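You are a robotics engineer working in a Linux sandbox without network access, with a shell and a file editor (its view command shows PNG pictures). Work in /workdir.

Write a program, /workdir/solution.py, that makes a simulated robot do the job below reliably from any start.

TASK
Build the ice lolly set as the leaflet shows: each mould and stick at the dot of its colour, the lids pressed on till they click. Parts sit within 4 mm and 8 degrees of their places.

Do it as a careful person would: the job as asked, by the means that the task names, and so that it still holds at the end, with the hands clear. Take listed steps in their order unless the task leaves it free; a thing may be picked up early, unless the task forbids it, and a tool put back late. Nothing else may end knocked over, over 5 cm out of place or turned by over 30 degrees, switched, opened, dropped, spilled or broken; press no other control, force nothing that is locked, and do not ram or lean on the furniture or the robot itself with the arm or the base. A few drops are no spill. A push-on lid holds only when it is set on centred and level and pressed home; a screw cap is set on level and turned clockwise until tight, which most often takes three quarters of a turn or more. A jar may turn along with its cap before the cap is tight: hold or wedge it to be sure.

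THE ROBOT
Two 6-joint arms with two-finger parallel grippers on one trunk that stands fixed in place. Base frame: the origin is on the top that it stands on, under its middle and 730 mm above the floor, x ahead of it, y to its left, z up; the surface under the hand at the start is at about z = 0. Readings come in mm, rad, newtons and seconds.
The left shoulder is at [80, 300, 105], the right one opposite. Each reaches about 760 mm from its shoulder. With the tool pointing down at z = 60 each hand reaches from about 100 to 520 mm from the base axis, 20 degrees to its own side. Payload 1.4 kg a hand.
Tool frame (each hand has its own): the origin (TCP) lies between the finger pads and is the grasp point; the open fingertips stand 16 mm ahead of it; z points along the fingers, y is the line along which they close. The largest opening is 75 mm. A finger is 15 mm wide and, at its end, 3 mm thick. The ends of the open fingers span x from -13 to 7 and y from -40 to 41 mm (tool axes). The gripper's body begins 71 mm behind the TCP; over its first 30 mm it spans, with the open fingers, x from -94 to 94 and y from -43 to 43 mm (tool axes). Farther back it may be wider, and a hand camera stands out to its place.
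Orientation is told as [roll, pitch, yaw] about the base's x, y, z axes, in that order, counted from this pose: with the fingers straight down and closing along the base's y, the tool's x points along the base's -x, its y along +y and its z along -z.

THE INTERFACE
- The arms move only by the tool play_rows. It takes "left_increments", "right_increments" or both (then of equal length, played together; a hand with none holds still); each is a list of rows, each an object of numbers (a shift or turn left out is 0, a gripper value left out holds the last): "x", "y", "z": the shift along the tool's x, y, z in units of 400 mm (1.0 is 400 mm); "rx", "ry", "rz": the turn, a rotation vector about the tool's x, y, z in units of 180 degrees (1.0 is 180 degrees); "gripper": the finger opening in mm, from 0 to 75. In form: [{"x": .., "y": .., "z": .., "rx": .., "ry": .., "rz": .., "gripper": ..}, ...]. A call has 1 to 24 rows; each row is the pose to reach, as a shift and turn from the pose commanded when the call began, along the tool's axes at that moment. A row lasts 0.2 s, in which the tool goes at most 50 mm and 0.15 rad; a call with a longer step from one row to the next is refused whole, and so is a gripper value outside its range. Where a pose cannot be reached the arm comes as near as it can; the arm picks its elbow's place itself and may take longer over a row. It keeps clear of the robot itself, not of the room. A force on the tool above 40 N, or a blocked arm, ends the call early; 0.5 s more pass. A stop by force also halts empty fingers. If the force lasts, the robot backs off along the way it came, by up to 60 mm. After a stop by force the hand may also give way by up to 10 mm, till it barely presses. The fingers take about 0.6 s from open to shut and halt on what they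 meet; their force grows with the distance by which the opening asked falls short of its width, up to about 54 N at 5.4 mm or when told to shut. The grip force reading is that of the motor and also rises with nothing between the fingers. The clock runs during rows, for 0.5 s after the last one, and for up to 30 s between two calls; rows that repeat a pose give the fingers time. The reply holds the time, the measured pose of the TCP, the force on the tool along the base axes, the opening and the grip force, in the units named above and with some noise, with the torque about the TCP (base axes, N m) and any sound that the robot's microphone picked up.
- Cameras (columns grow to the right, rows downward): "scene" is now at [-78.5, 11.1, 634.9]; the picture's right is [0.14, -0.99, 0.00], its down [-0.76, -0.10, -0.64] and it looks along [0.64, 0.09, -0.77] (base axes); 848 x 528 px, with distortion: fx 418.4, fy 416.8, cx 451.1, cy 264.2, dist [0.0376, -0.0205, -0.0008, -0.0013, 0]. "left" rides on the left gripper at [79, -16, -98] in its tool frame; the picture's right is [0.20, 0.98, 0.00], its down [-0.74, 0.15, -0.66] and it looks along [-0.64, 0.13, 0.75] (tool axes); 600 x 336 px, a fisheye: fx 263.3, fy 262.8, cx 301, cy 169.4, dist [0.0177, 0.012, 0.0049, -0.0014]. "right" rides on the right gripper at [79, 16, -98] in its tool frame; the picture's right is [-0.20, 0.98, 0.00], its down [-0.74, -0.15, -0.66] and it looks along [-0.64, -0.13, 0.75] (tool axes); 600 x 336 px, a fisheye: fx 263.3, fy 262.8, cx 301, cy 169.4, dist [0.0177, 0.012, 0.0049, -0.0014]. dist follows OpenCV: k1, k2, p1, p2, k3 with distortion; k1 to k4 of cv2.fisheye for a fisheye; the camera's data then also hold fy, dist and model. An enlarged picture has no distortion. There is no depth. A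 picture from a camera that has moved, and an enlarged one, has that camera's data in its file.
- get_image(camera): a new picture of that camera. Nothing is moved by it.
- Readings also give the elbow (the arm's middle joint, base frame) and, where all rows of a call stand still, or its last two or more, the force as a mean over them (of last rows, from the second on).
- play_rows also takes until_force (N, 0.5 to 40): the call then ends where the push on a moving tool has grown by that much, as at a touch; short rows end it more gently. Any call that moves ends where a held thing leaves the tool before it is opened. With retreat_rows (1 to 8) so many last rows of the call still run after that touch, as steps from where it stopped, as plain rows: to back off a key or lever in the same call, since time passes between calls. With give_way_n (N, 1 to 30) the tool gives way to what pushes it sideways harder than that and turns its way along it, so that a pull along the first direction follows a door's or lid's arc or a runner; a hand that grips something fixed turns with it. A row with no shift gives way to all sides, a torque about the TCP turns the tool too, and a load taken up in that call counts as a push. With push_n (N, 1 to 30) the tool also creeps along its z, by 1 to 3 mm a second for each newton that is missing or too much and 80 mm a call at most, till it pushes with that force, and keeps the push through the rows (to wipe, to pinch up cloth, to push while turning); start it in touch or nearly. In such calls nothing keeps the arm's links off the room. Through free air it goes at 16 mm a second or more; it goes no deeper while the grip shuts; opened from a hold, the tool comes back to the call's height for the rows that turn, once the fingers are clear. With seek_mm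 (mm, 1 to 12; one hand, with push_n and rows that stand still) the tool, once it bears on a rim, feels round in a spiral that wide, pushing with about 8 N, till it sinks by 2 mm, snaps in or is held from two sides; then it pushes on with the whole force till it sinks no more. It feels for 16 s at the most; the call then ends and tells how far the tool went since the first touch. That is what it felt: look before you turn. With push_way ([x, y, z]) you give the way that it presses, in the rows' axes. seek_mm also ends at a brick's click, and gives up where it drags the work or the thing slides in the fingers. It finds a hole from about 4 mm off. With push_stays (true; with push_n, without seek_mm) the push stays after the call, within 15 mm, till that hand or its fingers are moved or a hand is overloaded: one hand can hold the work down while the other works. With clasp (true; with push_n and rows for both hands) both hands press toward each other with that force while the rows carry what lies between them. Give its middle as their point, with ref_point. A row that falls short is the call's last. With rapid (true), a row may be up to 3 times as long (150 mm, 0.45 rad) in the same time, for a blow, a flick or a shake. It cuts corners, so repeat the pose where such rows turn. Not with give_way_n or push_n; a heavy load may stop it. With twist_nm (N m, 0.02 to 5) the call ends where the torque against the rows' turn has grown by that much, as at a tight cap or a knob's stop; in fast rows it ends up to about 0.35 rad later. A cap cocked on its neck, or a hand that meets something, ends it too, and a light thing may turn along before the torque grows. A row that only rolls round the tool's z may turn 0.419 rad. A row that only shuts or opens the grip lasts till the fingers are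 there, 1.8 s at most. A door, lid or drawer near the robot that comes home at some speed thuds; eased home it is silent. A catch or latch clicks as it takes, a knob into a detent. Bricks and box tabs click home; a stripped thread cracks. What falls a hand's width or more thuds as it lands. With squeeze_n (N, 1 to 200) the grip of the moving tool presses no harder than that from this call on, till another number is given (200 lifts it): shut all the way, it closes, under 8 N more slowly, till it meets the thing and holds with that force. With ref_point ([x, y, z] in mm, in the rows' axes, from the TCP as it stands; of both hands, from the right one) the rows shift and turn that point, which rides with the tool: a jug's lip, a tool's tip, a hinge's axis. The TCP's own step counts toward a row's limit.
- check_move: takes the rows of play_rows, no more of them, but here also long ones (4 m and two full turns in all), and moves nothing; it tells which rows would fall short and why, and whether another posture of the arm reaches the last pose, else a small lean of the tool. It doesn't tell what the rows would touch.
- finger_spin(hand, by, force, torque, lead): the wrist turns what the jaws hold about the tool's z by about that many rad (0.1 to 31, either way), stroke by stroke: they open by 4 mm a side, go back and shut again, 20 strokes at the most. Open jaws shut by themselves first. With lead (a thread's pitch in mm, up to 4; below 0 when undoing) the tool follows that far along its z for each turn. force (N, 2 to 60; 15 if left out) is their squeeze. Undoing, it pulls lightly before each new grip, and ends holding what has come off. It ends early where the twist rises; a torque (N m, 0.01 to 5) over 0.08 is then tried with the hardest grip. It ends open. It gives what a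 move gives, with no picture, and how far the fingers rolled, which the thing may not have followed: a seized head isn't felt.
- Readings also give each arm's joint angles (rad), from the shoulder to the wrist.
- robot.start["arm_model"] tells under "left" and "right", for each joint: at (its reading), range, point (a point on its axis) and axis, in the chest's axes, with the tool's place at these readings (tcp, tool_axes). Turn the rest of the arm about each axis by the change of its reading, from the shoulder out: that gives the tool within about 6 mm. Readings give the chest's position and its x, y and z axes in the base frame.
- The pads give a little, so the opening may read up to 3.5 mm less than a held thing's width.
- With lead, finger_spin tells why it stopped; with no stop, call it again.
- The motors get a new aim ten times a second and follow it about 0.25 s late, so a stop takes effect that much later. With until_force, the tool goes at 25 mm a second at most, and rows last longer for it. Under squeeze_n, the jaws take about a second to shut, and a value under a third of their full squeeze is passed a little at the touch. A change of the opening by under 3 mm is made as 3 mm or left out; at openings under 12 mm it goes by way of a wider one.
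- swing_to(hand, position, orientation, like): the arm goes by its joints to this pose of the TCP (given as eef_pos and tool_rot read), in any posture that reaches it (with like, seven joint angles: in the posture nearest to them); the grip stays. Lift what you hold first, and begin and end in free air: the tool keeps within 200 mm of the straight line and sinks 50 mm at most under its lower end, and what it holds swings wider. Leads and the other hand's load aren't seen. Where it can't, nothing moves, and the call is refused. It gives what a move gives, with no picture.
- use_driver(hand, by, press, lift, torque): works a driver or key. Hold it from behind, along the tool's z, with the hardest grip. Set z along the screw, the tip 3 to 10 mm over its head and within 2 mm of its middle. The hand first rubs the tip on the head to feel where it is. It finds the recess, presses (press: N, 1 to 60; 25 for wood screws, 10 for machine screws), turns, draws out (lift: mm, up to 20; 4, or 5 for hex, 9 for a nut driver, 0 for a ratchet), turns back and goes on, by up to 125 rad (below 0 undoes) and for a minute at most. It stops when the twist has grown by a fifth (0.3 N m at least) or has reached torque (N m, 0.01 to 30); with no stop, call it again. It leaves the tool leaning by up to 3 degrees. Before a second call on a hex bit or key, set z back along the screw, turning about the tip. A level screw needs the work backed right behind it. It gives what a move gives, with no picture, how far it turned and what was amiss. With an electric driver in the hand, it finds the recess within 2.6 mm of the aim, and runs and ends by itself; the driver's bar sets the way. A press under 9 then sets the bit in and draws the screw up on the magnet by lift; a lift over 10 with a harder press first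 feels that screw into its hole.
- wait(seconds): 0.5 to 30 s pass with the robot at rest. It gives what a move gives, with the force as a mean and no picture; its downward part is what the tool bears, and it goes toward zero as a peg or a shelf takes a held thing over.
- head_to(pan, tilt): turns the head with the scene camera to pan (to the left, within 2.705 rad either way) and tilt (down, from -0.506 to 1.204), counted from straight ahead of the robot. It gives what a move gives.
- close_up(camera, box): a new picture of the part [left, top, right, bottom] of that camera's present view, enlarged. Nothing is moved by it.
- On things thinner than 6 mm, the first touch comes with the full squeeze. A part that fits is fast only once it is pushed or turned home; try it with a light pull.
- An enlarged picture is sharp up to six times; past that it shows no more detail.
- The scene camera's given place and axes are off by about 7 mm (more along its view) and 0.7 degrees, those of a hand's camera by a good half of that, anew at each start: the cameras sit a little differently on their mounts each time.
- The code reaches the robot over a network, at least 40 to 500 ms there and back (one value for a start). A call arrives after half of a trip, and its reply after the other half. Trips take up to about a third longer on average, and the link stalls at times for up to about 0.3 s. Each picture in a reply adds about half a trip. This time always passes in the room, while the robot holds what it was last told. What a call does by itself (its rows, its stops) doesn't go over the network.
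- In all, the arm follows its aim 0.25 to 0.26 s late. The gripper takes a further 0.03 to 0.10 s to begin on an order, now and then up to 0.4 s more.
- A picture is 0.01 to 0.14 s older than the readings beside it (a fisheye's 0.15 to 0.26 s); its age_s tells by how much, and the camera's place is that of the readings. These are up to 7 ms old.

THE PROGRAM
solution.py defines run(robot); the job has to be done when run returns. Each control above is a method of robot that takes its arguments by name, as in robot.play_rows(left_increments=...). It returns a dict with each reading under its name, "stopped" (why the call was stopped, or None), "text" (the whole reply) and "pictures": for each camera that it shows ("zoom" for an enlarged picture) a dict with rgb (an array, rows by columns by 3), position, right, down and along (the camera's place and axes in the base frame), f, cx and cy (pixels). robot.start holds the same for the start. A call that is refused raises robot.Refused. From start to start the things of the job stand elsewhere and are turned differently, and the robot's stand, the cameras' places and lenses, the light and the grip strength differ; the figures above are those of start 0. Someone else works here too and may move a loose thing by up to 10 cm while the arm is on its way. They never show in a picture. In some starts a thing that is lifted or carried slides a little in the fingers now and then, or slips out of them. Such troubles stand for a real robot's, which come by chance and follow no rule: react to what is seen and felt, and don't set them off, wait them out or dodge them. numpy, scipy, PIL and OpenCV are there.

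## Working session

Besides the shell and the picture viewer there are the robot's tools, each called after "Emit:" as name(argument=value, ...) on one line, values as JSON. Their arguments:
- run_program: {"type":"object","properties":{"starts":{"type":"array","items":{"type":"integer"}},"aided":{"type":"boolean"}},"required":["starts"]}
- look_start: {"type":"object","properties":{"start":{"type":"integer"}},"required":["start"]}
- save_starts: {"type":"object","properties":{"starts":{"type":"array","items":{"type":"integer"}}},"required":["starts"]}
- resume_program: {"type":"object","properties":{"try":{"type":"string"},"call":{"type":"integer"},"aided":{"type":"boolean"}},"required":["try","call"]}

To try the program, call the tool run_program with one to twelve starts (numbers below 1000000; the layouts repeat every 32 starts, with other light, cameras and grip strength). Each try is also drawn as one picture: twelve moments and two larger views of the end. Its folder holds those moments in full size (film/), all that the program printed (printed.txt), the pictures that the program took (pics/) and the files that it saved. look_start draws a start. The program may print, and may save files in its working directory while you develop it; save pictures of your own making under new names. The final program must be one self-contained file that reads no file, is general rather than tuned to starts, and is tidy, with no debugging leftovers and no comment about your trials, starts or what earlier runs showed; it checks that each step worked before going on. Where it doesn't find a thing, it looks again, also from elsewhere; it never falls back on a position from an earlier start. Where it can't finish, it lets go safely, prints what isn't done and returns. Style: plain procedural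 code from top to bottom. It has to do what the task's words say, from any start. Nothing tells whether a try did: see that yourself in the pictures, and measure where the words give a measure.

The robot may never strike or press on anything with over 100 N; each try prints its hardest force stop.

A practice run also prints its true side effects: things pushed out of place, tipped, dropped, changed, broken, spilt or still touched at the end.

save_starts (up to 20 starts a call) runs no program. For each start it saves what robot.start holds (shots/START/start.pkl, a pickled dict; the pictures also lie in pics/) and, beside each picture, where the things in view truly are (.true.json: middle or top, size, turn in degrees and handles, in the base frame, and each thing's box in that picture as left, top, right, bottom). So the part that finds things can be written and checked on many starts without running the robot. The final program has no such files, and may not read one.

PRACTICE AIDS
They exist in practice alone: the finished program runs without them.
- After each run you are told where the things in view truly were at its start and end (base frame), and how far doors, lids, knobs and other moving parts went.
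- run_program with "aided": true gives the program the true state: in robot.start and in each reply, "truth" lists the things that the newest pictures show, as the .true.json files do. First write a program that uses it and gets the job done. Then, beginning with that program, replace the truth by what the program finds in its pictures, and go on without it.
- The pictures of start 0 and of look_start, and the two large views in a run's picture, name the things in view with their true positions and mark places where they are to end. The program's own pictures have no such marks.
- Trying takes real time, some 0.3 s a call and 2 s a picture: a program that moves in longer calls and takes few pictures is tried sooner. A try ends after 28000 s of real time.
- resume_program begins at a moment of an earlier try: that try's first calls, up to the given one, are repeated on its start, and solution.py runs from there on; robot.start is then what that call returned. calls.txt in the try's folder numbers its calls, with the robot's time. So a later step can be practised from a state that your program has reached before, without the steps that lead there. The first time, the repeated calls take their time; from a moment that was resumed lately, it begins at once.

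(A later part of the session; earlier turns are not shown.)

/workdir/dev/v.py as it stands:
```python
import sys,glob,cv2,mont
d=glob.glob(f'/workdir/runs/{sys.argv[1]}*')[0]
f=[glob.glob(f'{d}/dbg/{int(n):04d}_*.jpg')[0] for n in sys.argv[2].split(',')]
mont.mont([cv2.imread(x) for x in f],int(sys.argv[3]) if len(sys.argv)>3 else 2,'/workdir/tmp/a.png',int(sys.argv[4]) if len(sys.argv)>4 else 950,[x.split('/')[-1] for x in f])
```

View /workdir/runs/043_start69/film.png

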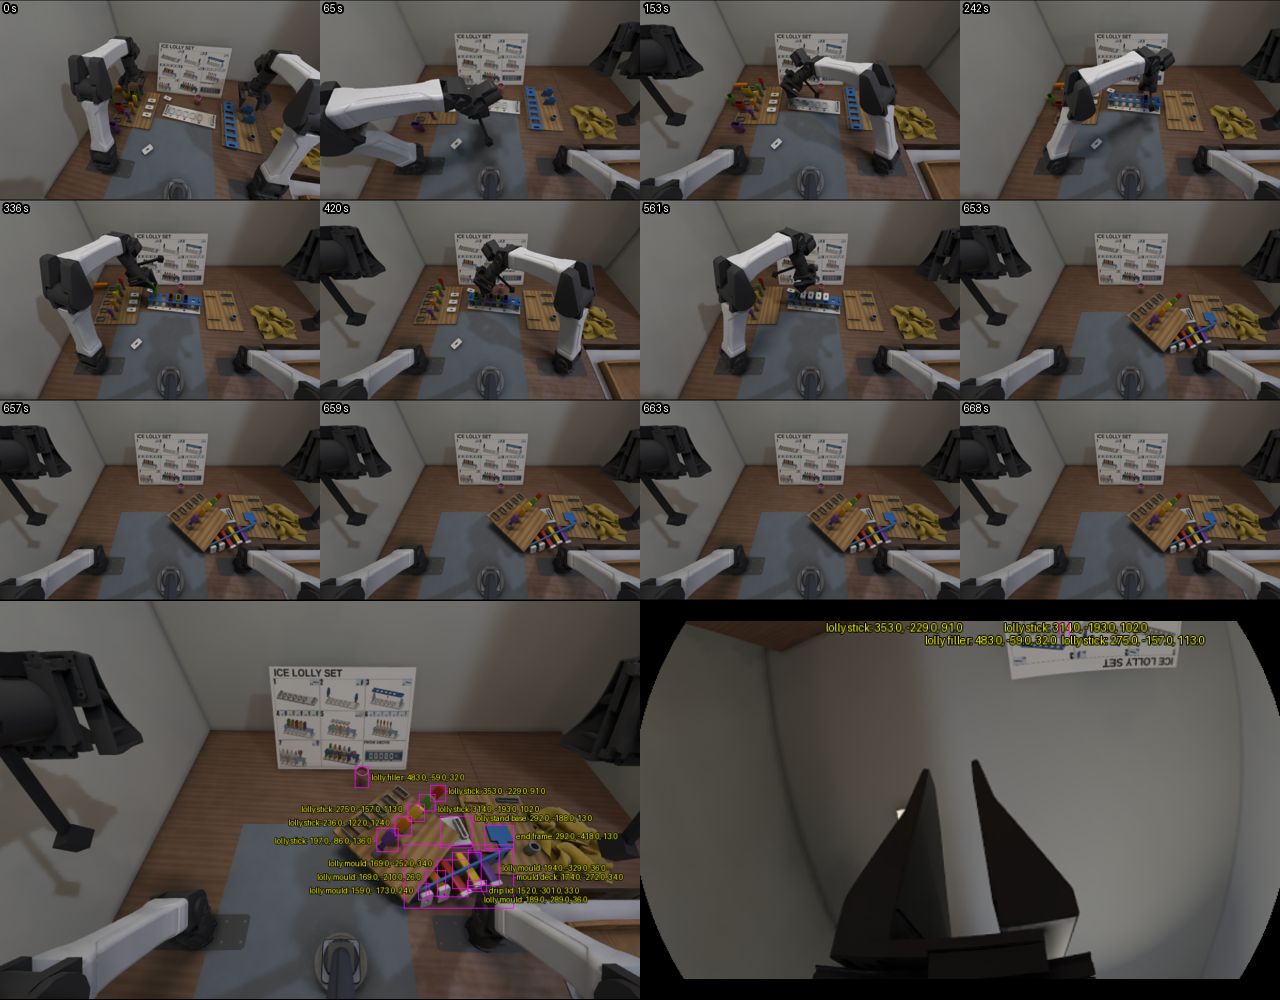

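```bash
cd /workdir/dev; python3 v.py 043_start69 551,557 1 1600; grep -h "PLAN.*stick" ../runs/043_*/log.txt | cut -c1-170 | grep -v "left cost [12]"
```

```text
[547 653s 596r] PLAN purple stick [285.4 294.7  58. ] yaw 0.1 tilt 0.0 m 0.94/141 x 60 right cost 3.9 skew 0 tilt 59 ['10 [ 0.  -6.8 82.8] [ 0.   0.9 -0.5]'] 
[540 612s 559r] PLAN purple stick [273.8 294.1  58. ] yaw -0.2 tilt 0.0 m 0.93/144 x 60 right cost 3.7 skew 0 tilt 57 ['10 [ 0.  -9.3 84.7] [ 0.   0.8 -0.5]'] 
[545 592s 553r] PLAN purple stick [277.8 290.6  58. ] yaw -0.4 tilt 0.0 m 0.93/146 x 60 right cost 3.9 skew 0 tilt 64 ['10 [ 0.  -8.9 83.2] [ 0.   0.9 -0.4]'] 
[951 1168s 1088r] PLAN purple stick [269.  289.5  58. ] yaw 2.3 tilt 0.0 m 0.98/149 x 60 right cost 3.5 skew 0 tilt 54 ['10 [ 0.  -9.5 85.4] [ 0.   0.8 -0.6]'] 
[543 620s 569r] PLAN purple stick [286.9 291.9  58. ] yaw -0.1 tilt 0.0 m 0.94/141 x 60 right cost 3.7 skew 0 tilt 57 ['10 [ 0.  -7.5 83.6] [ 0.   0.8 -0.6]'] 
```

View /workdir/tmp/a.png

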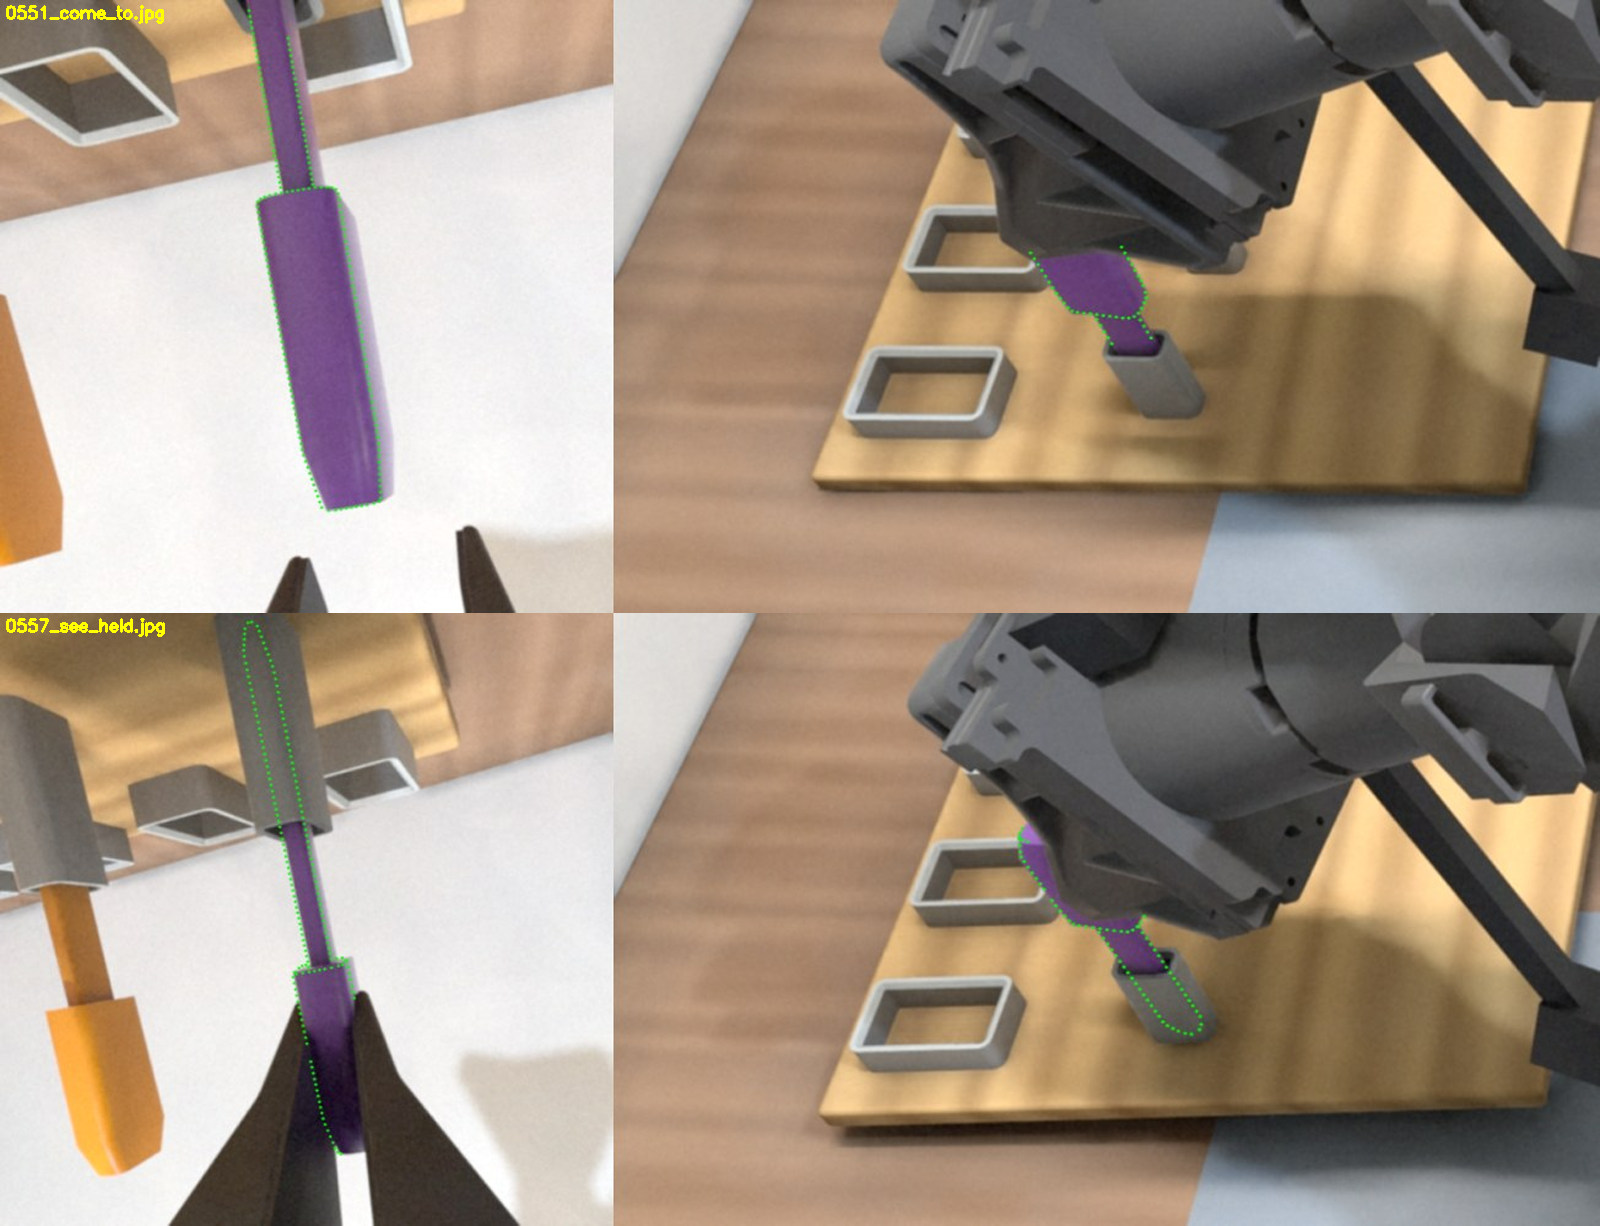

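```bash
cd /workdir; cat > dev/inc.sh <<'E'
#!/bin/bash
# incidents of a run with context
for d in /workdir/runs/$1*; do echo "=== $d"; grep -B${2:-3} -A${3:-1} "Trying again\|Giving up\|not yet clear\|Traceback" $d/log.txt | cut -c1-${4:-230}; done
E
chmod +x dev/inc.sh; for s in 64 68 66 67; do dev/inc.sh 043_start$s 5 3; done
```

```text
=== /workdir/runs/043_start64
[568 683s 618r]     settle (1.2, 2) x 2 z 119.1 left [-1.   0.6 -2. ] 0.5deg F [-0.3  0.9  1.6]
[569 684s 619r]     fingers 19.0 -> 19.2 0.1
[572 686s 621r]   look place hand [-3.7 -1.8 -1.1  0.1  0.3  0.1] | [-2.2 -0.6  0.6 -0.4 -0.7  0.3] | stick 0.70/7 lid 0.87/37
[572 686s 621r] FORGET place purple stick [331.1 -10.6  84.3] yaw -79.2 tilt 1.9 m 0.71/7
[572 686s 621r] FAILED purple stick [331.1 -10.6  84.3] yaw -79.2 tilt 1.9 m 0.71/7 off [-1.3 -3.4 -0.7]
[572 686s 621r] PRINT Trying again: the purple stick is not in its place
[573 688s 622r]     route left 85 gaps 54 54 79 [ 0.  -0.6  1.2  1.4  0.   0. ]
[578 696s 628r]   stand [-0.1  0.8  0.   0.  -0.  -0.2] 0.41
[580 696s 630r] survey ('scene',) missing []
=== /workdir/runs/043_start68
[579 710s 620r]     settle (1.2, 2) x 2 z 125.6 left [-0.7  0.4 -0.3] 0.4deg F [-0.7 -0.3  0.2]
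[580 712s 621r]     fingers 19.0 -> 19.0 0.1
[583 714s 623r]   look place hand [-1.   0.9 -1.  -0.1 -0.  -0.1] | [0.1 0.8 0.3 0.2 0.2 0. ] | stick 1.00/12 lid 0.66/64
[583 714s 623r] FORGET place purple stick [288.2 -61.   85.2] yaw -95.9 tilt 0.3 m 1.00/12
[583 714s 623r] FAILED purple stick [288.2 -61.   85.2] yaw -95.9 tilt 0.3 m 1.00/12 off [-1.9 -0.5  0.2]
[583 714s 623r] PRINT Trying again: the purple stick is not in its place
[584 716s 624r]     route left 90 gaps 60 60 80 [ 0.  -0.6  1.2  1.4  0.   0. ]
[589 724s 630r]   stand [-0.7  0.2  0.   0.   0.   0. ] 0.19
[591 724s 632r] survey ('scene',) missing []
=== /workdir/runs/043_start66
[651 775s 702r] PLACED red stick [390.   17.5  85.4] yaw -88.2 tilt 1.5 m 0.80/137 off [0.5 1.2 0.4]
[652 775s 703r] PLAN orange stick [339.6 294.9  58. ] yaw 0.1 tilt 0.0 m 0.94/146 x -60 left cost 1.5 skew 0 tilt 33 ['24 [-7.   0.  88.2] [ 0.5  0.  -0.8]'] 
[652 775s 703r]     route left 42 gaps 17 17 20 [-0.  -0.4  2.1  0.8  0.   0. ]
[654 782s 706r]     settle (3, 2) x 1 z 134.2 left [-0.9  0.4 -0.2] 0.1deg F [ 2.  -0.8  1.3]
[656 782s 708r]   look come_to hand [-0.5 -1.1 -1.  -0.2 -0.2 -0. ] | [-3.2 -8.5 -0.  -0.2  2.2  0.6] | stick 0.85/310
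[656 782s 708r] PRINT Trying again: the orange stick has moved
[657 785s 709r]     route left 29 gaps 11 11 80 [ 0.  -0.6  1.2  1.4  0.   0. ]
[659 788s 711r] PLAN orange stick [336.4 286.4  58. ] yaw 0.7 tilt 2.3 m 0.85/310 x -60 left cost 1.7 skew 0 tilt 31 ['24 [-7.7  0.  89.1] [ 0.5  0.  -0.8]'] 
[659 788s 711r]     route left 28 gaps 80 21 21 [-0.1 -0.4  2.1  0.9  0.   0.1]
=== /workdir/runs/043_start67
[418 478s 429r] PLAN white lid [489.  215.3  16.5] yaw -0.1 tilt 0.0 m 0.95/225 x -20 left cost 3.0 skew 0 tilt 19 ['48 [-5.4  0.  20. ] [ 0.3  0.  -0.9]'] 
[418 478s 429r]     route left 52 gaps 29 17 17 [-0.2  0.5  1.4  0.9  0.1  0.2]
[420 485s 432r]     settle (3, 2) x 1 z 66.0 left [-0.5  0.2  0.5] 0.3deg F [ 6.9 -2.1  1.8]
[422 485s 434r]   look come_to hand [-0.2  0.2  0.   0.  -0.   0.1] | [ 0.1 -0.   0.   0.  -0.  -0. ] | lid 0.00/375
[422 485s 434r] FORGET come_to white lid [489.  215.3  16.5] yaw -0.1 tilt 0.0 m 0.00/375
[422 485s 434r] PRINT Trying again: the white lid is not where it was
[423 488s 435r]     route left 46 gaps 13 13 80 [ 0.  -0.6  1.2  1.4  0.   0. ]
[427 493s 440r]   stand [-0.  -0.1 -0.   0.   0.   0. ] 0.29
[432 493s 444r] survey ('scene',) missing []
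```

```bash
cd /workdir; grep -n "PLAN\|PRINT\|FAILED\|FORGET\|TEXT\|PLACED" runs/043_start71/log.txt | sed -n '18,60p' | cut -c1-260
```

```text
255:[429 532s 479r]    TEXT ['heard: snap']
259:[434 537s 485r] PLACED white lid [415.1 -52.   88.3] yaw -88.4 tilt 0.6 m 0.95/273 off [ 0.7 -2.5 -0.2]
260:[435 537s 487r] PLAN white lid [379.2 215.7  16.5] yaw 2.3 tilt 0.0 m 0.96/230 x 20 left cost 3.4 skew 0 tilt 30 ['48 [-7.8  0.  19.9] [ 0.5  0.  -0.9]'] 
276:[465 578s 525r]    TEXT ['heard: snap']
280:[470 584s 531r] PLACED white lid [414.4 -12.6  89.1] yaw -88.8 tilt 0.2 m 0.90/203 off [ 1.3 -1.9  0.6]
281:[471 584s 533r] PLAN white lid [433.3 217.8  16.5] yaw 2.4 tilt 0.0 m 0.94/227 x -20 left cost 3.1 skew 0 tilt 26 ['48 [-7.1  0.  20.8] [ 0.4  0.  -0.9]'] 
301:[503 634s 585r]    TEXT ['stopped in row 22 (left hand): the arm was blocked; the commanded pose is now the measured one']
302:[503 634s 585r] FAILED white lid [421.3  24.9  90.5] yaw -89.0 tilt 2.3 m 0.63/146 off [3.9 6.3 2. ]
303:[503 634s 585r] PRINT Trying again: the left arm was stopped: stopped in row 22 (left hand): the arm was blocked; the commanded pose is now the measured one
313:[528 659s 613r]    TEXT ['heard: snap']
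317:[533 664s 618r] PLACED white lid [413.2  27.6  88.8] yaw -88.7 tilt 1.0 m 0.88/223 off [ 1.1 -1.6  0.3]
318:[534 664s 620r] PLAN white lid [569.7 280.7   7.5] yaw -25.1 tilt 0.0 m 0.98/219 x -100 left cost 5.2 skew 0 tilt 21 ['28 [ 0.  -5.6 19.6] [ 0.   0.4 -0.9]'] 
334:[562 703s 653r]    TEXT ['heard: snap']
338:[567 708s 658r] PLACED white lid [411.3 107.   88.2] yaw -87.6 tilt 4.4 m 0.78/162 off [ 1.9  0.5 -0.3]
339:[568 708s 662r] PLAN white lid [227.3 230.4  13.9] yaw -11.4 tilt 147.8 m 0.83/239 x -60 left cost 9.2 skew 17 tilt 15 ['28 [ 0.   2.1 -1.6] [ 0. -0.  1.]', '48 [ 5.9  0.  15.1] [-0.6  0.  -0.8]'] meet
367:[617 793s 742r]    TEXT ['stopped in row 24 (right hand): the arm was blocked (hand on something outside); the commanded pose is now the measured one']
368:[617 793s 742r] FAILED white lid [414.7  68.   88.6] yaw -87.7 tilt 0.7 m 0.63/153 off [0.7 1.1 0.1]
369:[617 793s 742r] PRINT Trying again: the right arm was stopped: stopped in row 24 (right hand): the arm was blocked (hand on something outside); the commanded pose is now the measured one
376:[631 814s 764r] FORGET leave white lid [207.1   8.1   7.4] yaw -63.2 tilt 5.7 m 0.57/428
381:[638 820s 779r] PLAN white lid [208.9   8.5   7.5] yaw -243.0 tilt 180.0 m 0.79/234 x -60 right cost 6.6 skew 0 tilt 8 ['28 [ 0.   0.2 -2.5] [0.  0.1 1. ]', '48 [-4.   0.  15.4] [ 0.4  0.  -0.9]'] meet
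393:[655 854s 803r] PRINT Trying again: the left camera does not make out the white lid
402:[671 878s 825r] PRINT Trying again: the hands are in each other's way
435:[757 976s 911r] FAILED white lid [414.1  66.4 117.6] yaw -88.2 tilt 0.7 m 0.80/128 off [ 2.2  0.4 29. ]
436:[757 976s 911r] PRINT Trying again: the white lid does not go in
443:[772 995s 930r] PLAN white lid [239.4 -22.2  12.8] yaw -43.3 tilt 0.7 m 0.98/451 x -60 left cost 2.1 skew 0 tilt 21 ['48 [-5.4  0.  18.8] [ 0.4  0.  -0.9]'] 
471:[847 1070s 992r] FAILED white lid [413.5  66.7 114.1] yaw -88.1 tilt 0.2 m 0.84/119 off [ 1.9 -0.2 25.5]
472:[847 1070s 992r] PRINT Trying again: the white lid does not go in
494:[907 1126s 1043r] FAILED white lid [413.8  66.6 116. ] yaw -88.4 tilt 0.5 m 0.84/114 off [ 2.   0.1 27.5]
495:[907 1126s 1043r] PRINT Trying again: the white lid does not go in
511:[945 1163s 1082r]    TEXT ['heard: snap']
515:[950 1168s 1087r] PLACED white lid [412.4  67.6  88.4] yaw -88.2 tilt 0.8 m 0.90/225 off [ 1.  -1.4 -0.1]
516:[951 1168s 1088r] PLAN purple stick [269.  289.5  58. ] yaw 2.3 tilt 0.0 m 0.98/149 x 60 right cost 3.5 skew 0 tilt 54 ['10 [ 0.  -9.5 85.4] [ 0.   0.8 -0.6]'] 
537:[985 1212s 1122r] PLACED purple stick [417.9 -53.5  84.6] yaw -89.4 tilt 0.2 m 0.80/116 off [ 2.1  0.7 -0.5]
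538:[986 1212s 1123r] PLAN yellow stick [377.3 293.9  58. ] yaw 2.3 tilt 0.0 m 0.93/146 x 20 left cost 1.7 skew 0 tilt 41 ['24 [-7.5  0.  86.5] [ 0.7  0.  -0.8]'] 
559:[1024 1256s 1157r] PLACED yellow stick [414.5 -13.2  85.5] yaw -86.9 tilt 1.3 m 0.86/162 off [1.9 0.4 0.5]
560:[1025 1256s 1158r] PLAN red stick [485.3 298.   58. ] yaw 2.3 tilt 0.0 m 0.96/152 x -20 left cost 2.0 skew 0 tilt 38 ['24 [-7.6  0.  87.5] [ 0.6  0.  -0.8]'] 
580:[1060 1295s 1192r] PLACED red stick [413.7  26.7  85.3] yaw -86.7 tilt 1.6 m 0.81/160 off [2.1 0.7 0.3]
581:[1061 1295s 1194r] PLAN orange stick [323.  291.6  58. ] yaw 2.3 tilt 0.0 m 0.98/149 x -60 left cost 1.9 skew 0 tilt 36 ['24 [-7.   0.  87.4] [ 0.6  0.  -0.8]'] 
601:[1095 1334s 1230r] PLACED orange stick [412.8  67.3  85.2] yaw -86.2 tilt 1.3 m 0.84/156 off [1.3 1.4 0.2]
602:[1096 1334s 1232r] PLAN green stick [429.5 295.8  58. ] yaw 2.3 tilt 0.0 m 0.98/143 x -100 left cost 2.1 skew 0 tilt 48 ['24 [-7.4  0.  85. ] [ 0.7  0.  -0.7]'] 
622:[1133 1377s 1267r] PLACED green stick [410.9 106.5  85. ] yaw -86.9 tilt 0.7 m 0.82/179 off [ 2.1  0.8 -0. ]
623:[1134 1377s 1269r] PLAN pink filler [ 351.3 -338.4   41. ] yaw 1.2 tilt 0.0 m 0.83/206 x 102 right cost 1.3 skew 0 tilt 25 ['38 [ 0.   4.6 63. ] [ 0.  -0.4 -0.9]'] 
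644:[1167 1420s 1298r] PLACED pink filler [418.2 -95.7  65.8] yaw -187.9 tilt 1.2 m 0.85/238 off [ 2.2 -0.8 -0.2]
```

```bash
cd /workdir; sed -n '281,316p;339,376p' runs/043_start71/log.txt | cut -c1-250 | sed 's/  */ /g'
```

```text
[471 584s 533r] PLAN white lid [433.3 217.8 16.5] yaw 2.4 tilt 0.0 m 0.94/227 x -20 left cost 3.1 skew 0 tilt 26 ['48 [-7.1 0. 20.8] [ 0.4 0. -0.9]'] 
[471 584s 533r] route left 51 gaps 31 16 16 [-0.2 0.2 1.8 0.7 0.1 0.2]
[473 591s 535r] settle (3, 2) x 1 z 66.8 left [ 0.1 -0.2 0.1] 0.3deg F [ 3.3 -0.5 1. ]
[475 591s 538r] look come_to hand [ 1.6 -0.7 -0.4 -0. -0.1 0.1] | [-0.5 -0.2 0.4 0.1 -0.4 -0.2] | lid 0.98/434
[476 593s 538r] settle (1.5, 3) x 1 z 54.1 left [-0.8 -0.5 -0.8] 0.1deg F [ 4.6 -1.4 0.7]
[477 594s 539r] settle (1.1, 4) x 1 z 30.1 left [ 0.4 -0.9 -0.9] 0.1deg F [-0.8 0.7 2.6]
[478 596s 540r] fingers 0 45 -> 46.8 42.0
[481 598s 544r] look see_held hand [ 0.4 -0.7 1. 0. 0. -0. ] | [ 0.8 0.2 0.2 -0.1 0.2 0.2] | lid 0.73/255
[481 598s 545r] route left 51 gaps 24 20 20 [-0.6 0.5 1.1 1.2 -0.4 -0.9]
[484 605s 551r] stand [ 0.2 0.5 0. -0. 0. 0.2] 0.54
[486 605s 553r] look aim hand [-2.5 -3.8 -1.2 0. -1.1 -0. ] | [-0.2 0.2 0.3 0. -0.1 -0. ] [-0.3 -0.2 0. -0. -0. -0.2] [-0.7 -1.1 -0. -0.9 0.2 -0.7] [ 0.2 1.2 -0.5 0.1 -0. 0.2] | lid 0.78/169 base 0.64/964 mould 0.83/196 deck 0.96/98
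[487 607s 554r] settle (2, 2) x 1 z 122.9 left [ 0.3 -0.5 3. ] 0.3deg F [-4.8 1.7 -2.3]
[488 608s 554r] settle (1.2, 3) x 1 z 113.9 left [-0.1 -0.2 1.9] 0.1deg F [ 7.2 -4.5 2.1]
[490 608s 557r] look aim hand [ 0.4 -0.6 0.2 0. 0. 0.2] | [-0.1 0. 0.2 -0.2 -0. -0.2] [ 0.2 -0.4 0. -0. -0. 0. ] [ 1.2 0.1 -0.1 -0. 0.9 0. ] [ 0.2 -0.1 0. 0.1 0.2 0.1] | lid 0.80/129 base 0.64/953 mould 0.53/129 deck 0.96/92
[492 611s 558r] settle (1.2, 3) x 2 z 114.0 left [ 0.3 -0.8 -0.7] 0.1deg F [-7.4 3.6 -4.3]
[494 611s 561r] look aim hand [ 0.4 -1.5 1.7 -0.2 -0. 0.1] | [-0.1 -0. 0.2 -0.1 -0.2 0. ] [ 0.1 -0. 0. -0. 0. -0. ] [-1.2 0. -0. -0.1 -0.2 -0.1] [-0.2 -0.1 0. -0.1 -0.2 -0.1] | lid 0.63/146 base 0.63/952 mould 0.80/137 deck 0.97/93
[495 613s 562r] settle (0.6, 7) x 1 z 111.1 left [-0.6 0.1 -0.3] 0.3deg F [ 4.6 -1.4 2. ]
[498 617s 565r] press 8 moved [-0.5 0.9 -0. ] high 4.0 clicks 2
[500 622s 571r] press 22 moved [ 5. 0.1 -2.2] high 1.7 clicks 2
[502 629s 578r] press 31 moved [ 0.2 -0.1 -0.3] high 1.4 clicks 2
[503 634s 585r] TEXT ['stopped in row 22 (left hand): the arm was blocked; the commanded pose is now the measured one']
[503 634s 585r] FAILED white lid [421.3 24.9 90.5] yaw -89.0 tilt 2.3 m 0.63/146 off [3.9 6.3 2. ]
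[503 634s 585r] PRINT Trying again: the left arm was stopped: stopped in row 22 (left hand): the arm was blocked; the commanded pose is now the measured one
[507 637s 591r] look see_held hand [ 2.4 -0.7 2.3 -0.2 -0.1 0.1] | [ 0.3 -0.1 -0.5 0.2 0.2 0.2] | lid 0.83/122
[508 639s 592r] route left 3 gaps 27 21 21 [-0.6 0.5 1.1 1.2 -0.4 -0.9]
[511 640s 595r] stand [-0.1 0.3 0. -0. -0. 0. ] 0.53
[513 640s 598r] look aim hand [-0.9 -2.1 -1.8 0.1 -0.9 0.3] | [-0.1 0. 0.1 0.1 -0. 0.1] [-0. -0.1 0. -0. -0. -0.1] [-0.4 0. -0.2 -0.7 0.3 -0.4] [-0.2 0.5 -0.3 0.1 -0. 0.1] | lid 0.81/169 base 0.63/987 mould 0.84/206 deck 0.98/98
[514 643s 599r] settle (2, 2) x 1 z 122.9 left [-0.1 -0.7 -0.8] 0.2deg F [ 5.3 -2.4 1.3]
[515 644s 599r] settle (1.2, 3) x 1 z 113.9 left [ 0.8 -0.3 0.9] 0.2deg F [ 8.5 -3.7 2.2]
[517 644s 602r] look aim hand [ 0. -1.4 0.8 -0.1 -0.2 0.1] | [-0.2 0. 0.3 -0.2 -0. -0.2] [ 0.1 -0.3 0. -0. -0. 0. ] [ 0.2 0.1 -0. -0.1 0.2 -0. ] [ 0.1 -0.1 0. -0. 0.1 0. ] | lid 0.77/122 base 0.63/944 mould 0.75/139 deck 0.98/93
[524 652s 606r] settle (0.6, 7) x 7 z 111.0 left [ 0.1 0.2 -0.5] 0.1deg F [ 1.7 -1. 1.7]
[527 656s 610r] press 8 moved [ 0. 0.4 -1.8] high -0.5 clicks 2
[528 659s 613r] TEXT ['heard: snap']
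[529 661s 614r] press 22 moved [ 0.5 0.4 -1.1] high -1.6 clicks 3
[530 662s 615r] fingers 57.0 -> 56.9 0.1
[533 664s 618r] look place hand [-0.1 -1.8 1.4 -0.3 0.2 0. ] | [ 0.2 -0.7 0.3 0. -0.9 -0.5] | lid 0.88/223 mould 0.69/95
[568 708s 662r] PLAN white lid [227.3 230.4 13.9] yaw -11.4 tilt 147.8 m 0.83/239 x -60 left cost 9.2 skew 17 tilt 15 ['28 [ 0. 2.1 -1.6] [ 0. -0. 1.]', '48 [ 5.9 0. 15.1] [-0.6 0. -0.8]'] meet
[568 708s 662r] route left 48 gaps 36 32 32 [-0.7 -0.6 2.5 1. 0.1 -1.1]
[570 717s 665r] settle (3, 2) x 1 z 60.0 left [ 0.4 0.6 -0.2] 0.3deg F [-1.3 -0.8 1. ]
[572 717s 667r] look come_to hand [-0.2 -1.1 -0.3 -0.2 0. 0.2] | [-0.7 0.7 0.1 0.2 -0.2 0.6] | lid 0.83/197
[573 719s 668r] settle (1.5, 3) x 1 z 47.2 left [ 0.4 -0.1 -0.1] 0.4deg F [ 0.8 -1.2 2.6]
[574 720s 669r] settle (1.1, 4) x 1 z 23.2 left [-0.2 0.4 -1.4] 0.5deg F [1.4 0.7 3.9]
[575 722s 670r] fingers 0 45 -> 26.9 42.3
[578 724s 673r] look see_held hand [-0.2 -1.9 1.1 -0.2 -0. 0.1] | [ 0.6 0.4 1.3 1. -0.3 -0.3] | lid 0.80/154
[578 724s 673r] route left 85 gaps 33 33 80 [-0.3 0.1 2.3 -0.9 -0.8 1.1]
[582 733s 680r] look see_held hand [ 0.1 0.8 -1.1 -0.1 0.2 0.1] | [ 0. 0.1 -0. 0.1 -0.1 -0. ] | lid 0.50/157
[582 733s 682r] route right 54 gaps 80 25 25 [ 0.3 0.4 1.2 1.2 0.9 -1.3]
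[585 739s 687r] look hand_over hand [-1.8 0.7 -1. 0.1 0.2 0. ] | [ 3.9 -3.8 2.7 -5.1 -2.3 -3.3] | lid 0.65/101
[588 743s 689r] settle (1.5, 3) x 3 z 253.2 left [-0.9 1.5 0.4] 0.2deg F [-2.6 -0.2 -1.6]
[591 746s 691r] settle (0.8, 3) x 3 z 239.2 left [-0.4 -0.6 -0.5] 0.3deg F [5. 1.5 1.2]
[592 748s 692r] fingers 0 45 -> 47.2 41.6
[593 749s 693r] fingers 37.0 -> 37.1 0.0
[594 751s 694r] route left 59 gaps 36 34 80 [ 0. -0.6 1.2 1.4 0. 0. ]
[597 756s 699r] look see_held hand [-1. 0.7 -1.1 -0.1 0.1 -0.1] | [ 2.9 0.1 -4.8 -0. -3.5 -0.1] | lid 0.67/142
[597 756s 701r] route right 75 gaps 80 19 19 [0.7 0.7 0.9 1.2 0.4 0.8]
[601 764s 709r] stand [ 0.2 0.3 0. -0. 0. -0.2] 0.36
[603 764s 711r] look aim hand [-0.9 0.5 -0.7 0. -0.1 0.1] | [ 0.5 0.5 -0.6 0.1 0.5 0.1] [ 0.2 0. 0. -0. 0. -0.6] [-0.1 0.5 -0. 0.2 -0.4 -0.2] [-0.2 -0.4 0.1 -0.3 0.1 0.7] | lid 0.54/140 base 0.52/616 mould 0.93/151 deck 0.98/60
[605 764s 714r] look see_held hand [-0.8 2.9 0.3 0. -0. -0. ] | [-1.8 1.5 2. 0.7 -0.9 0.7] | lid 0.57/153
[606 770s 717r] settle (2, 2) x 1 z 117.7 left [-0.4 -0.8 0.1] 0.2deg F [3.6 2.7 1.1]
[608 772s 718r] settle (1.2, 3) x 2 z 108.7 left [0. 0.1 0.2] 0.2deg F [0.8 0.8 0.2]
[610 772s 720r] look aim hand [ 1.2 -1.7 -1.9 -0.1 0.1 -0. ] | [-0.4 -0.2 0.6 0.3 -0. -0. ] [-0.2 -0.1 0. -0. 0. -0. ] [-0.1 -0. -0. -0. -0.2 0. ] [-0. 0.1 0. 0. 0. 0.1] | lid 0.63/153 base 0.54/641 mould 0.89/63 deck 0.98/502
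[611 774s 721r] settle (0.6, 7) x 1 z 105.8 left [-0.5 -0. -0.6] 0.2deg F [1.6 1.3 0.3]
[614 779s 726r] press 8 moved [-1. -0.9 -1.7] high -2.0 clicks 4
[616 787s 734r] press 22 moved [ 0.4 -3. -1.2] high -3.2 clicks 4
[617 793s 742r] TEXT ['stopped in row 24 (right hand): the arm was blocked (hand on something outside); the commanded pose is now the measured one']
[617 793s 742r] FAILED white lid [414.7 68. 88.6] yaw -87.7 tilt 0.7 m 0.63/153 off [0.7 1.1 0.1]
[617 793s 742r] PRINT Trying again: the right arm was stopped: stopped in row 24 (right hand): the arm was blocked (hand on something outside); the commanded pose is now the measured one
[621 796s 747r] look see_held hand [-0.6 -0.9 -0.5 -0. 0.1 0. ] | [ 0.3 0.3 -0.5 0.4 0.2 0.5] | lid 0.58/169
[622 803s 755r] route right 30 gaps 19 19 48 [0.8 0. 2.1 0.6 0.8 1.1]
[624 808s 759r] settle (1.5, 3) x 1 z 22.6 left [ 1. 0.5 -2.3] 0.3deg F [ 2.2 -0.2 1.3]
[627 811s 761r] settle (1, 3) x 3 z 14.6 left [ 1.5 0.8 -3.3] 0.4deg F [-0.8 -0.5 4.2]
[628 812s 761r] fingers 57.0 -> 56.9 0.1
[631 814s 764r] look leave hand [-1. -3.6 -1.5 0.2 0.3 -0.1] | [-3.1 -4.9 -0.1 -5.1 -2.8 -6.5] | lid 0.57/428
[631 814s 764r] FORGET leave white lid [207.1 8.1 7.4] yaw -63.2 tilt 5.7 m 0.57/428
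```

```bash
cd /workdir/dev; grep -n "lid" ../runs/043_start71/log.txt | head -8 | cut -c1-200; python3 v.py 043_start71 572,578,582,585,597,603,490,494 2 950
```

```text
16:[19 10s 40r]     white lid [331.  216.7   7.5] yaw 2.2 tilt 0.0 m 0.96/230
17:[19 10s 40r]     white lid [385.9 218.8   7.5] yaw 2.3 tilt 0.0 m 0.96/230
18:[19 10s 40r]     white lid [440.7 221.    7.5] yaw 2.4 tilt 0.0 m 0.94/227
19:[19 10s 40r]     white lid [569.7 280.7   7.5] yaw -25.1 tilt 0.0 m 0.98/219
20:[19 10s 40r]     white lid [227.3 230.4  13.9] yaw -11.4 tilt 147.8 m 0.83/239
239:[392 487s 440r] PLAN white lid [325.2 213.6  16.5] yaw 2.2 tilt 0.0 m 0.96/230 x 60 left cost 3.8 skew 0 tilt 33 ['48 [-7.7  0.  18.9] [ 0.5  0.  -0.8]'] 
242:[397 493s 445r]   look come_to hand [ 1.7 -1.3  1.  -0.   0.   0.1] | [-0.3 -0.   0.2  0.  -0.4 -0. ] | lid 0.92/378
246:[406 503s 451r]   look see_held hand [ 0.2  0.1  1.1 -0.  -0.1  0. ] | [ 0.7  0.2 -0.2  0.   0.1  0.1] | lid 0.78/187
```

View /workdir/tmp/a.png

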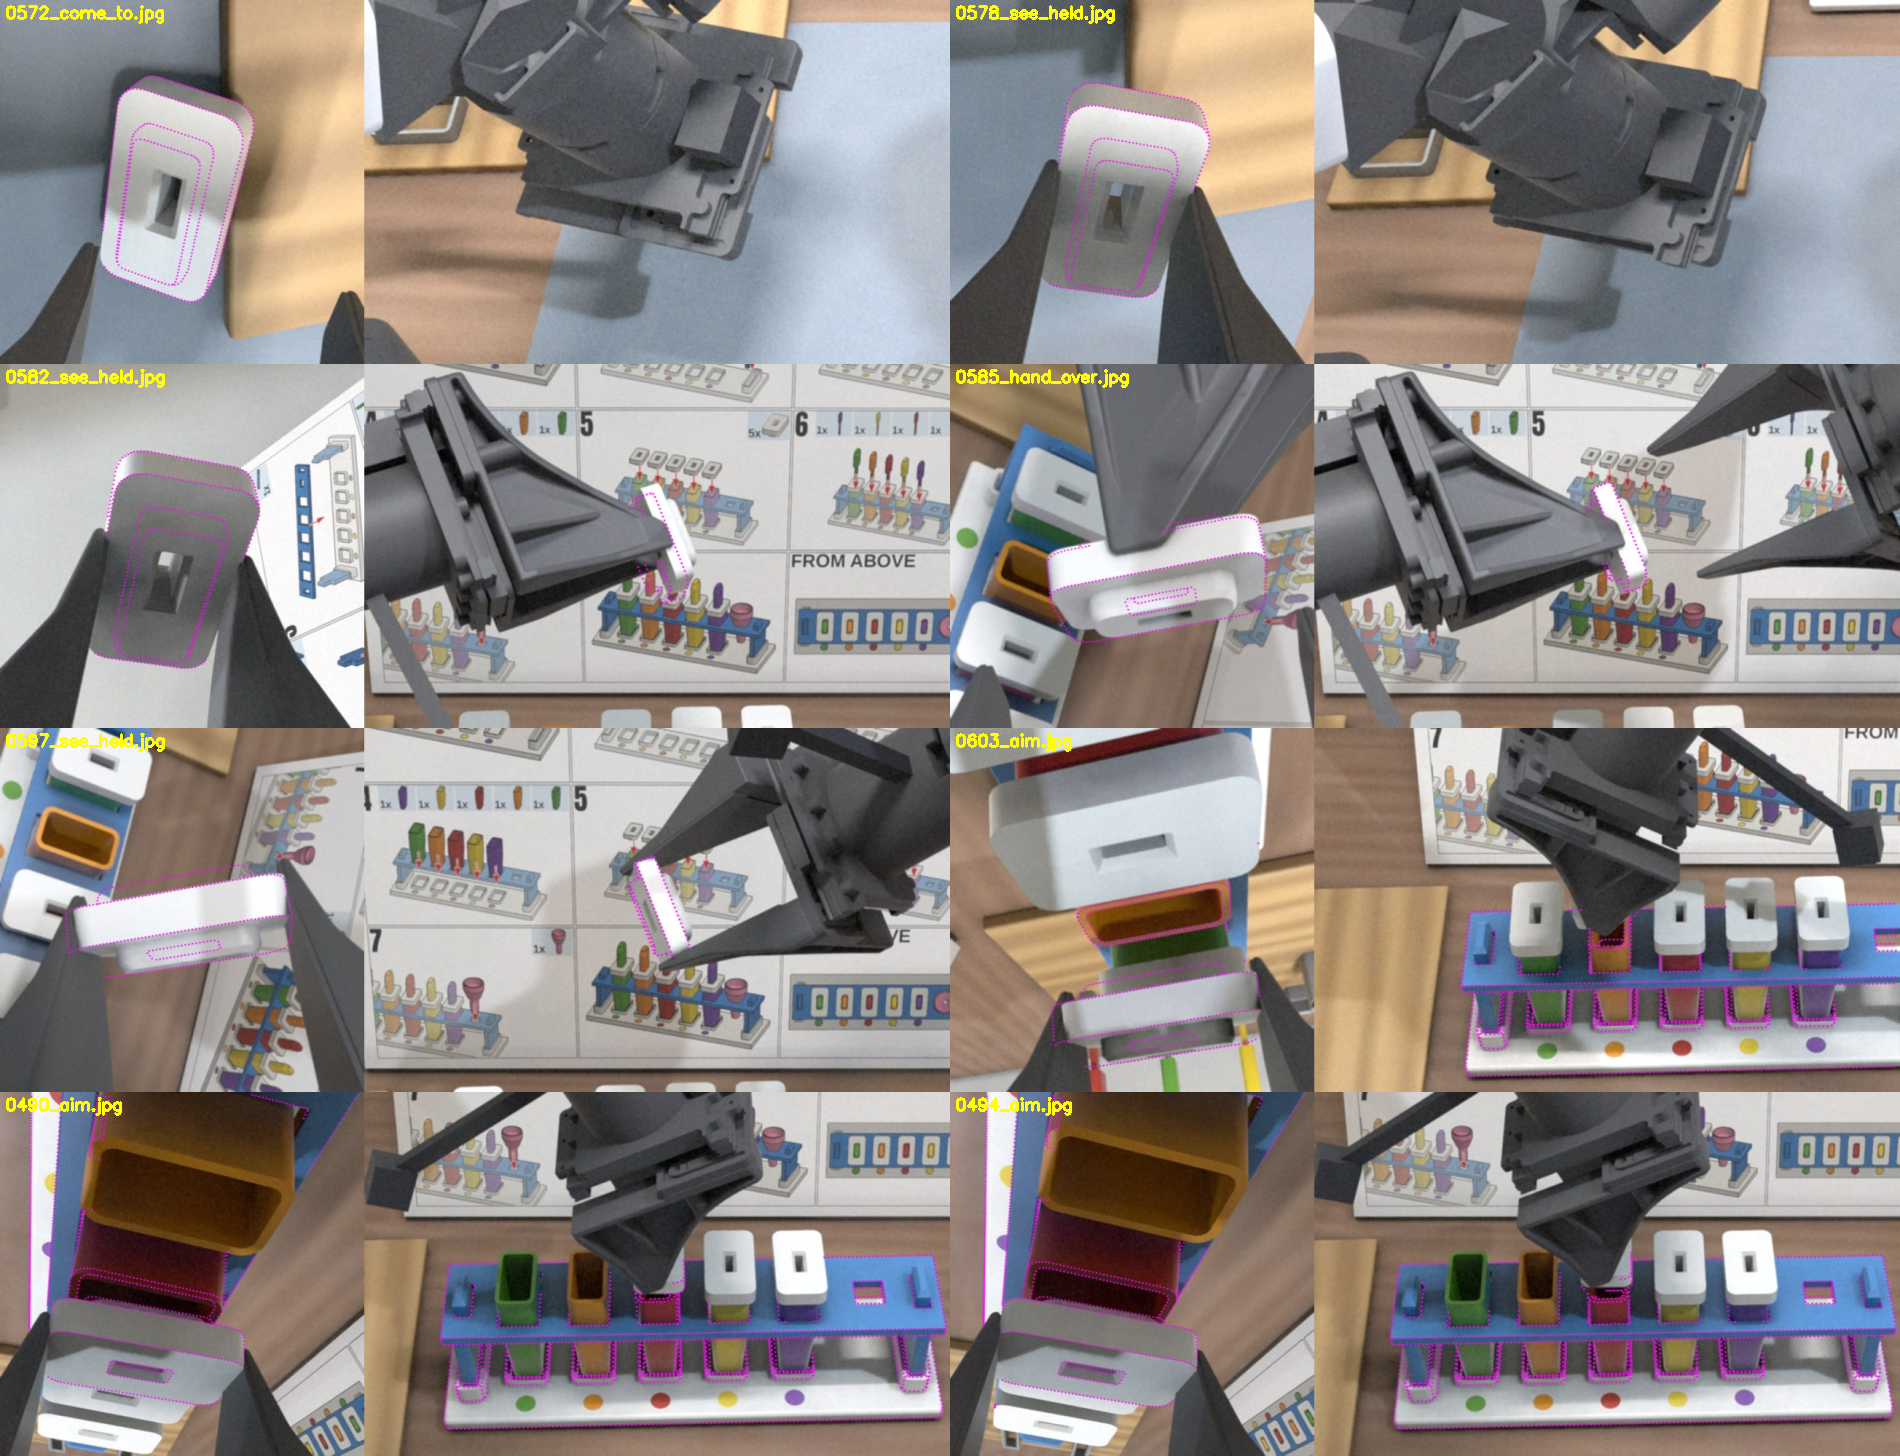

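```bash
cd /workdir; wc -l src/*.py; ls dev runs | head -120
```

```text
    97 src/p1_geometry.py
   194 src/p2_shapes.py
   167 src/p3_arm.py
   259 src/p4_vision.py
   366 src/p5_survey.py
   268 src/p6_motion.py
   215 src/p7_plan.py
   510 src/p8_work.py
  2076 total
dev:
b.sh
base.py
cams8.pkl
cfg.json
ch1.py
ch2.py
ch3.py
ch4.py
ch5.py
ch6.py
ch7.py
ch8.py
d1.py
d2.py
d3.py
d4.py
d5.py
d6.py
d7.py
d8.py
debug.py
e1.py
e2.py
e3.py
e4.py
e5.py
e6.py
e7.py
e8.py
e9.py
ed.py
emu.py
f1.py
f2.py
fit0.py
g1.py
g2.py
h1.py
h2.py
inc.sh
kin0.py
kin_010_start12.pkl
kin_010_start2.pkl
lib.py
m1.py
m2.py
m3.py
m4.py
m5.py
meas.py
mk.sh
mont.py
s1.py
s2.py
s3.py
s4.py
s5.py
shapefit.py
t1.py
t10.py
t11.py
t12.py
t13.py
t14.py
t15.py
t16.py
t17.py
t2.py
t20.py
t3.py
t4.py
t5.py
t6.py
t7.py
t8.py
t9.py
v.py
w1.py
x1.py
x2.py
x3.py
x4.py
x5.py

runs:
002_start1
004_start3
005_start3
006_start3
007_start3
008_start3
009_start8
010_start12
010_start2
011_start10
012_start10
013_start0
014_start0
015_start0
016_start0
017_start0
018_start0
019_start0
020_start0
021_start0
022_start0
023_start0
024_start0
025_start0
025_start3
026_start3
027_start0
028_start1
029_start1
030_start1
031_start34
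031_start35
031_start36
031_start37
```

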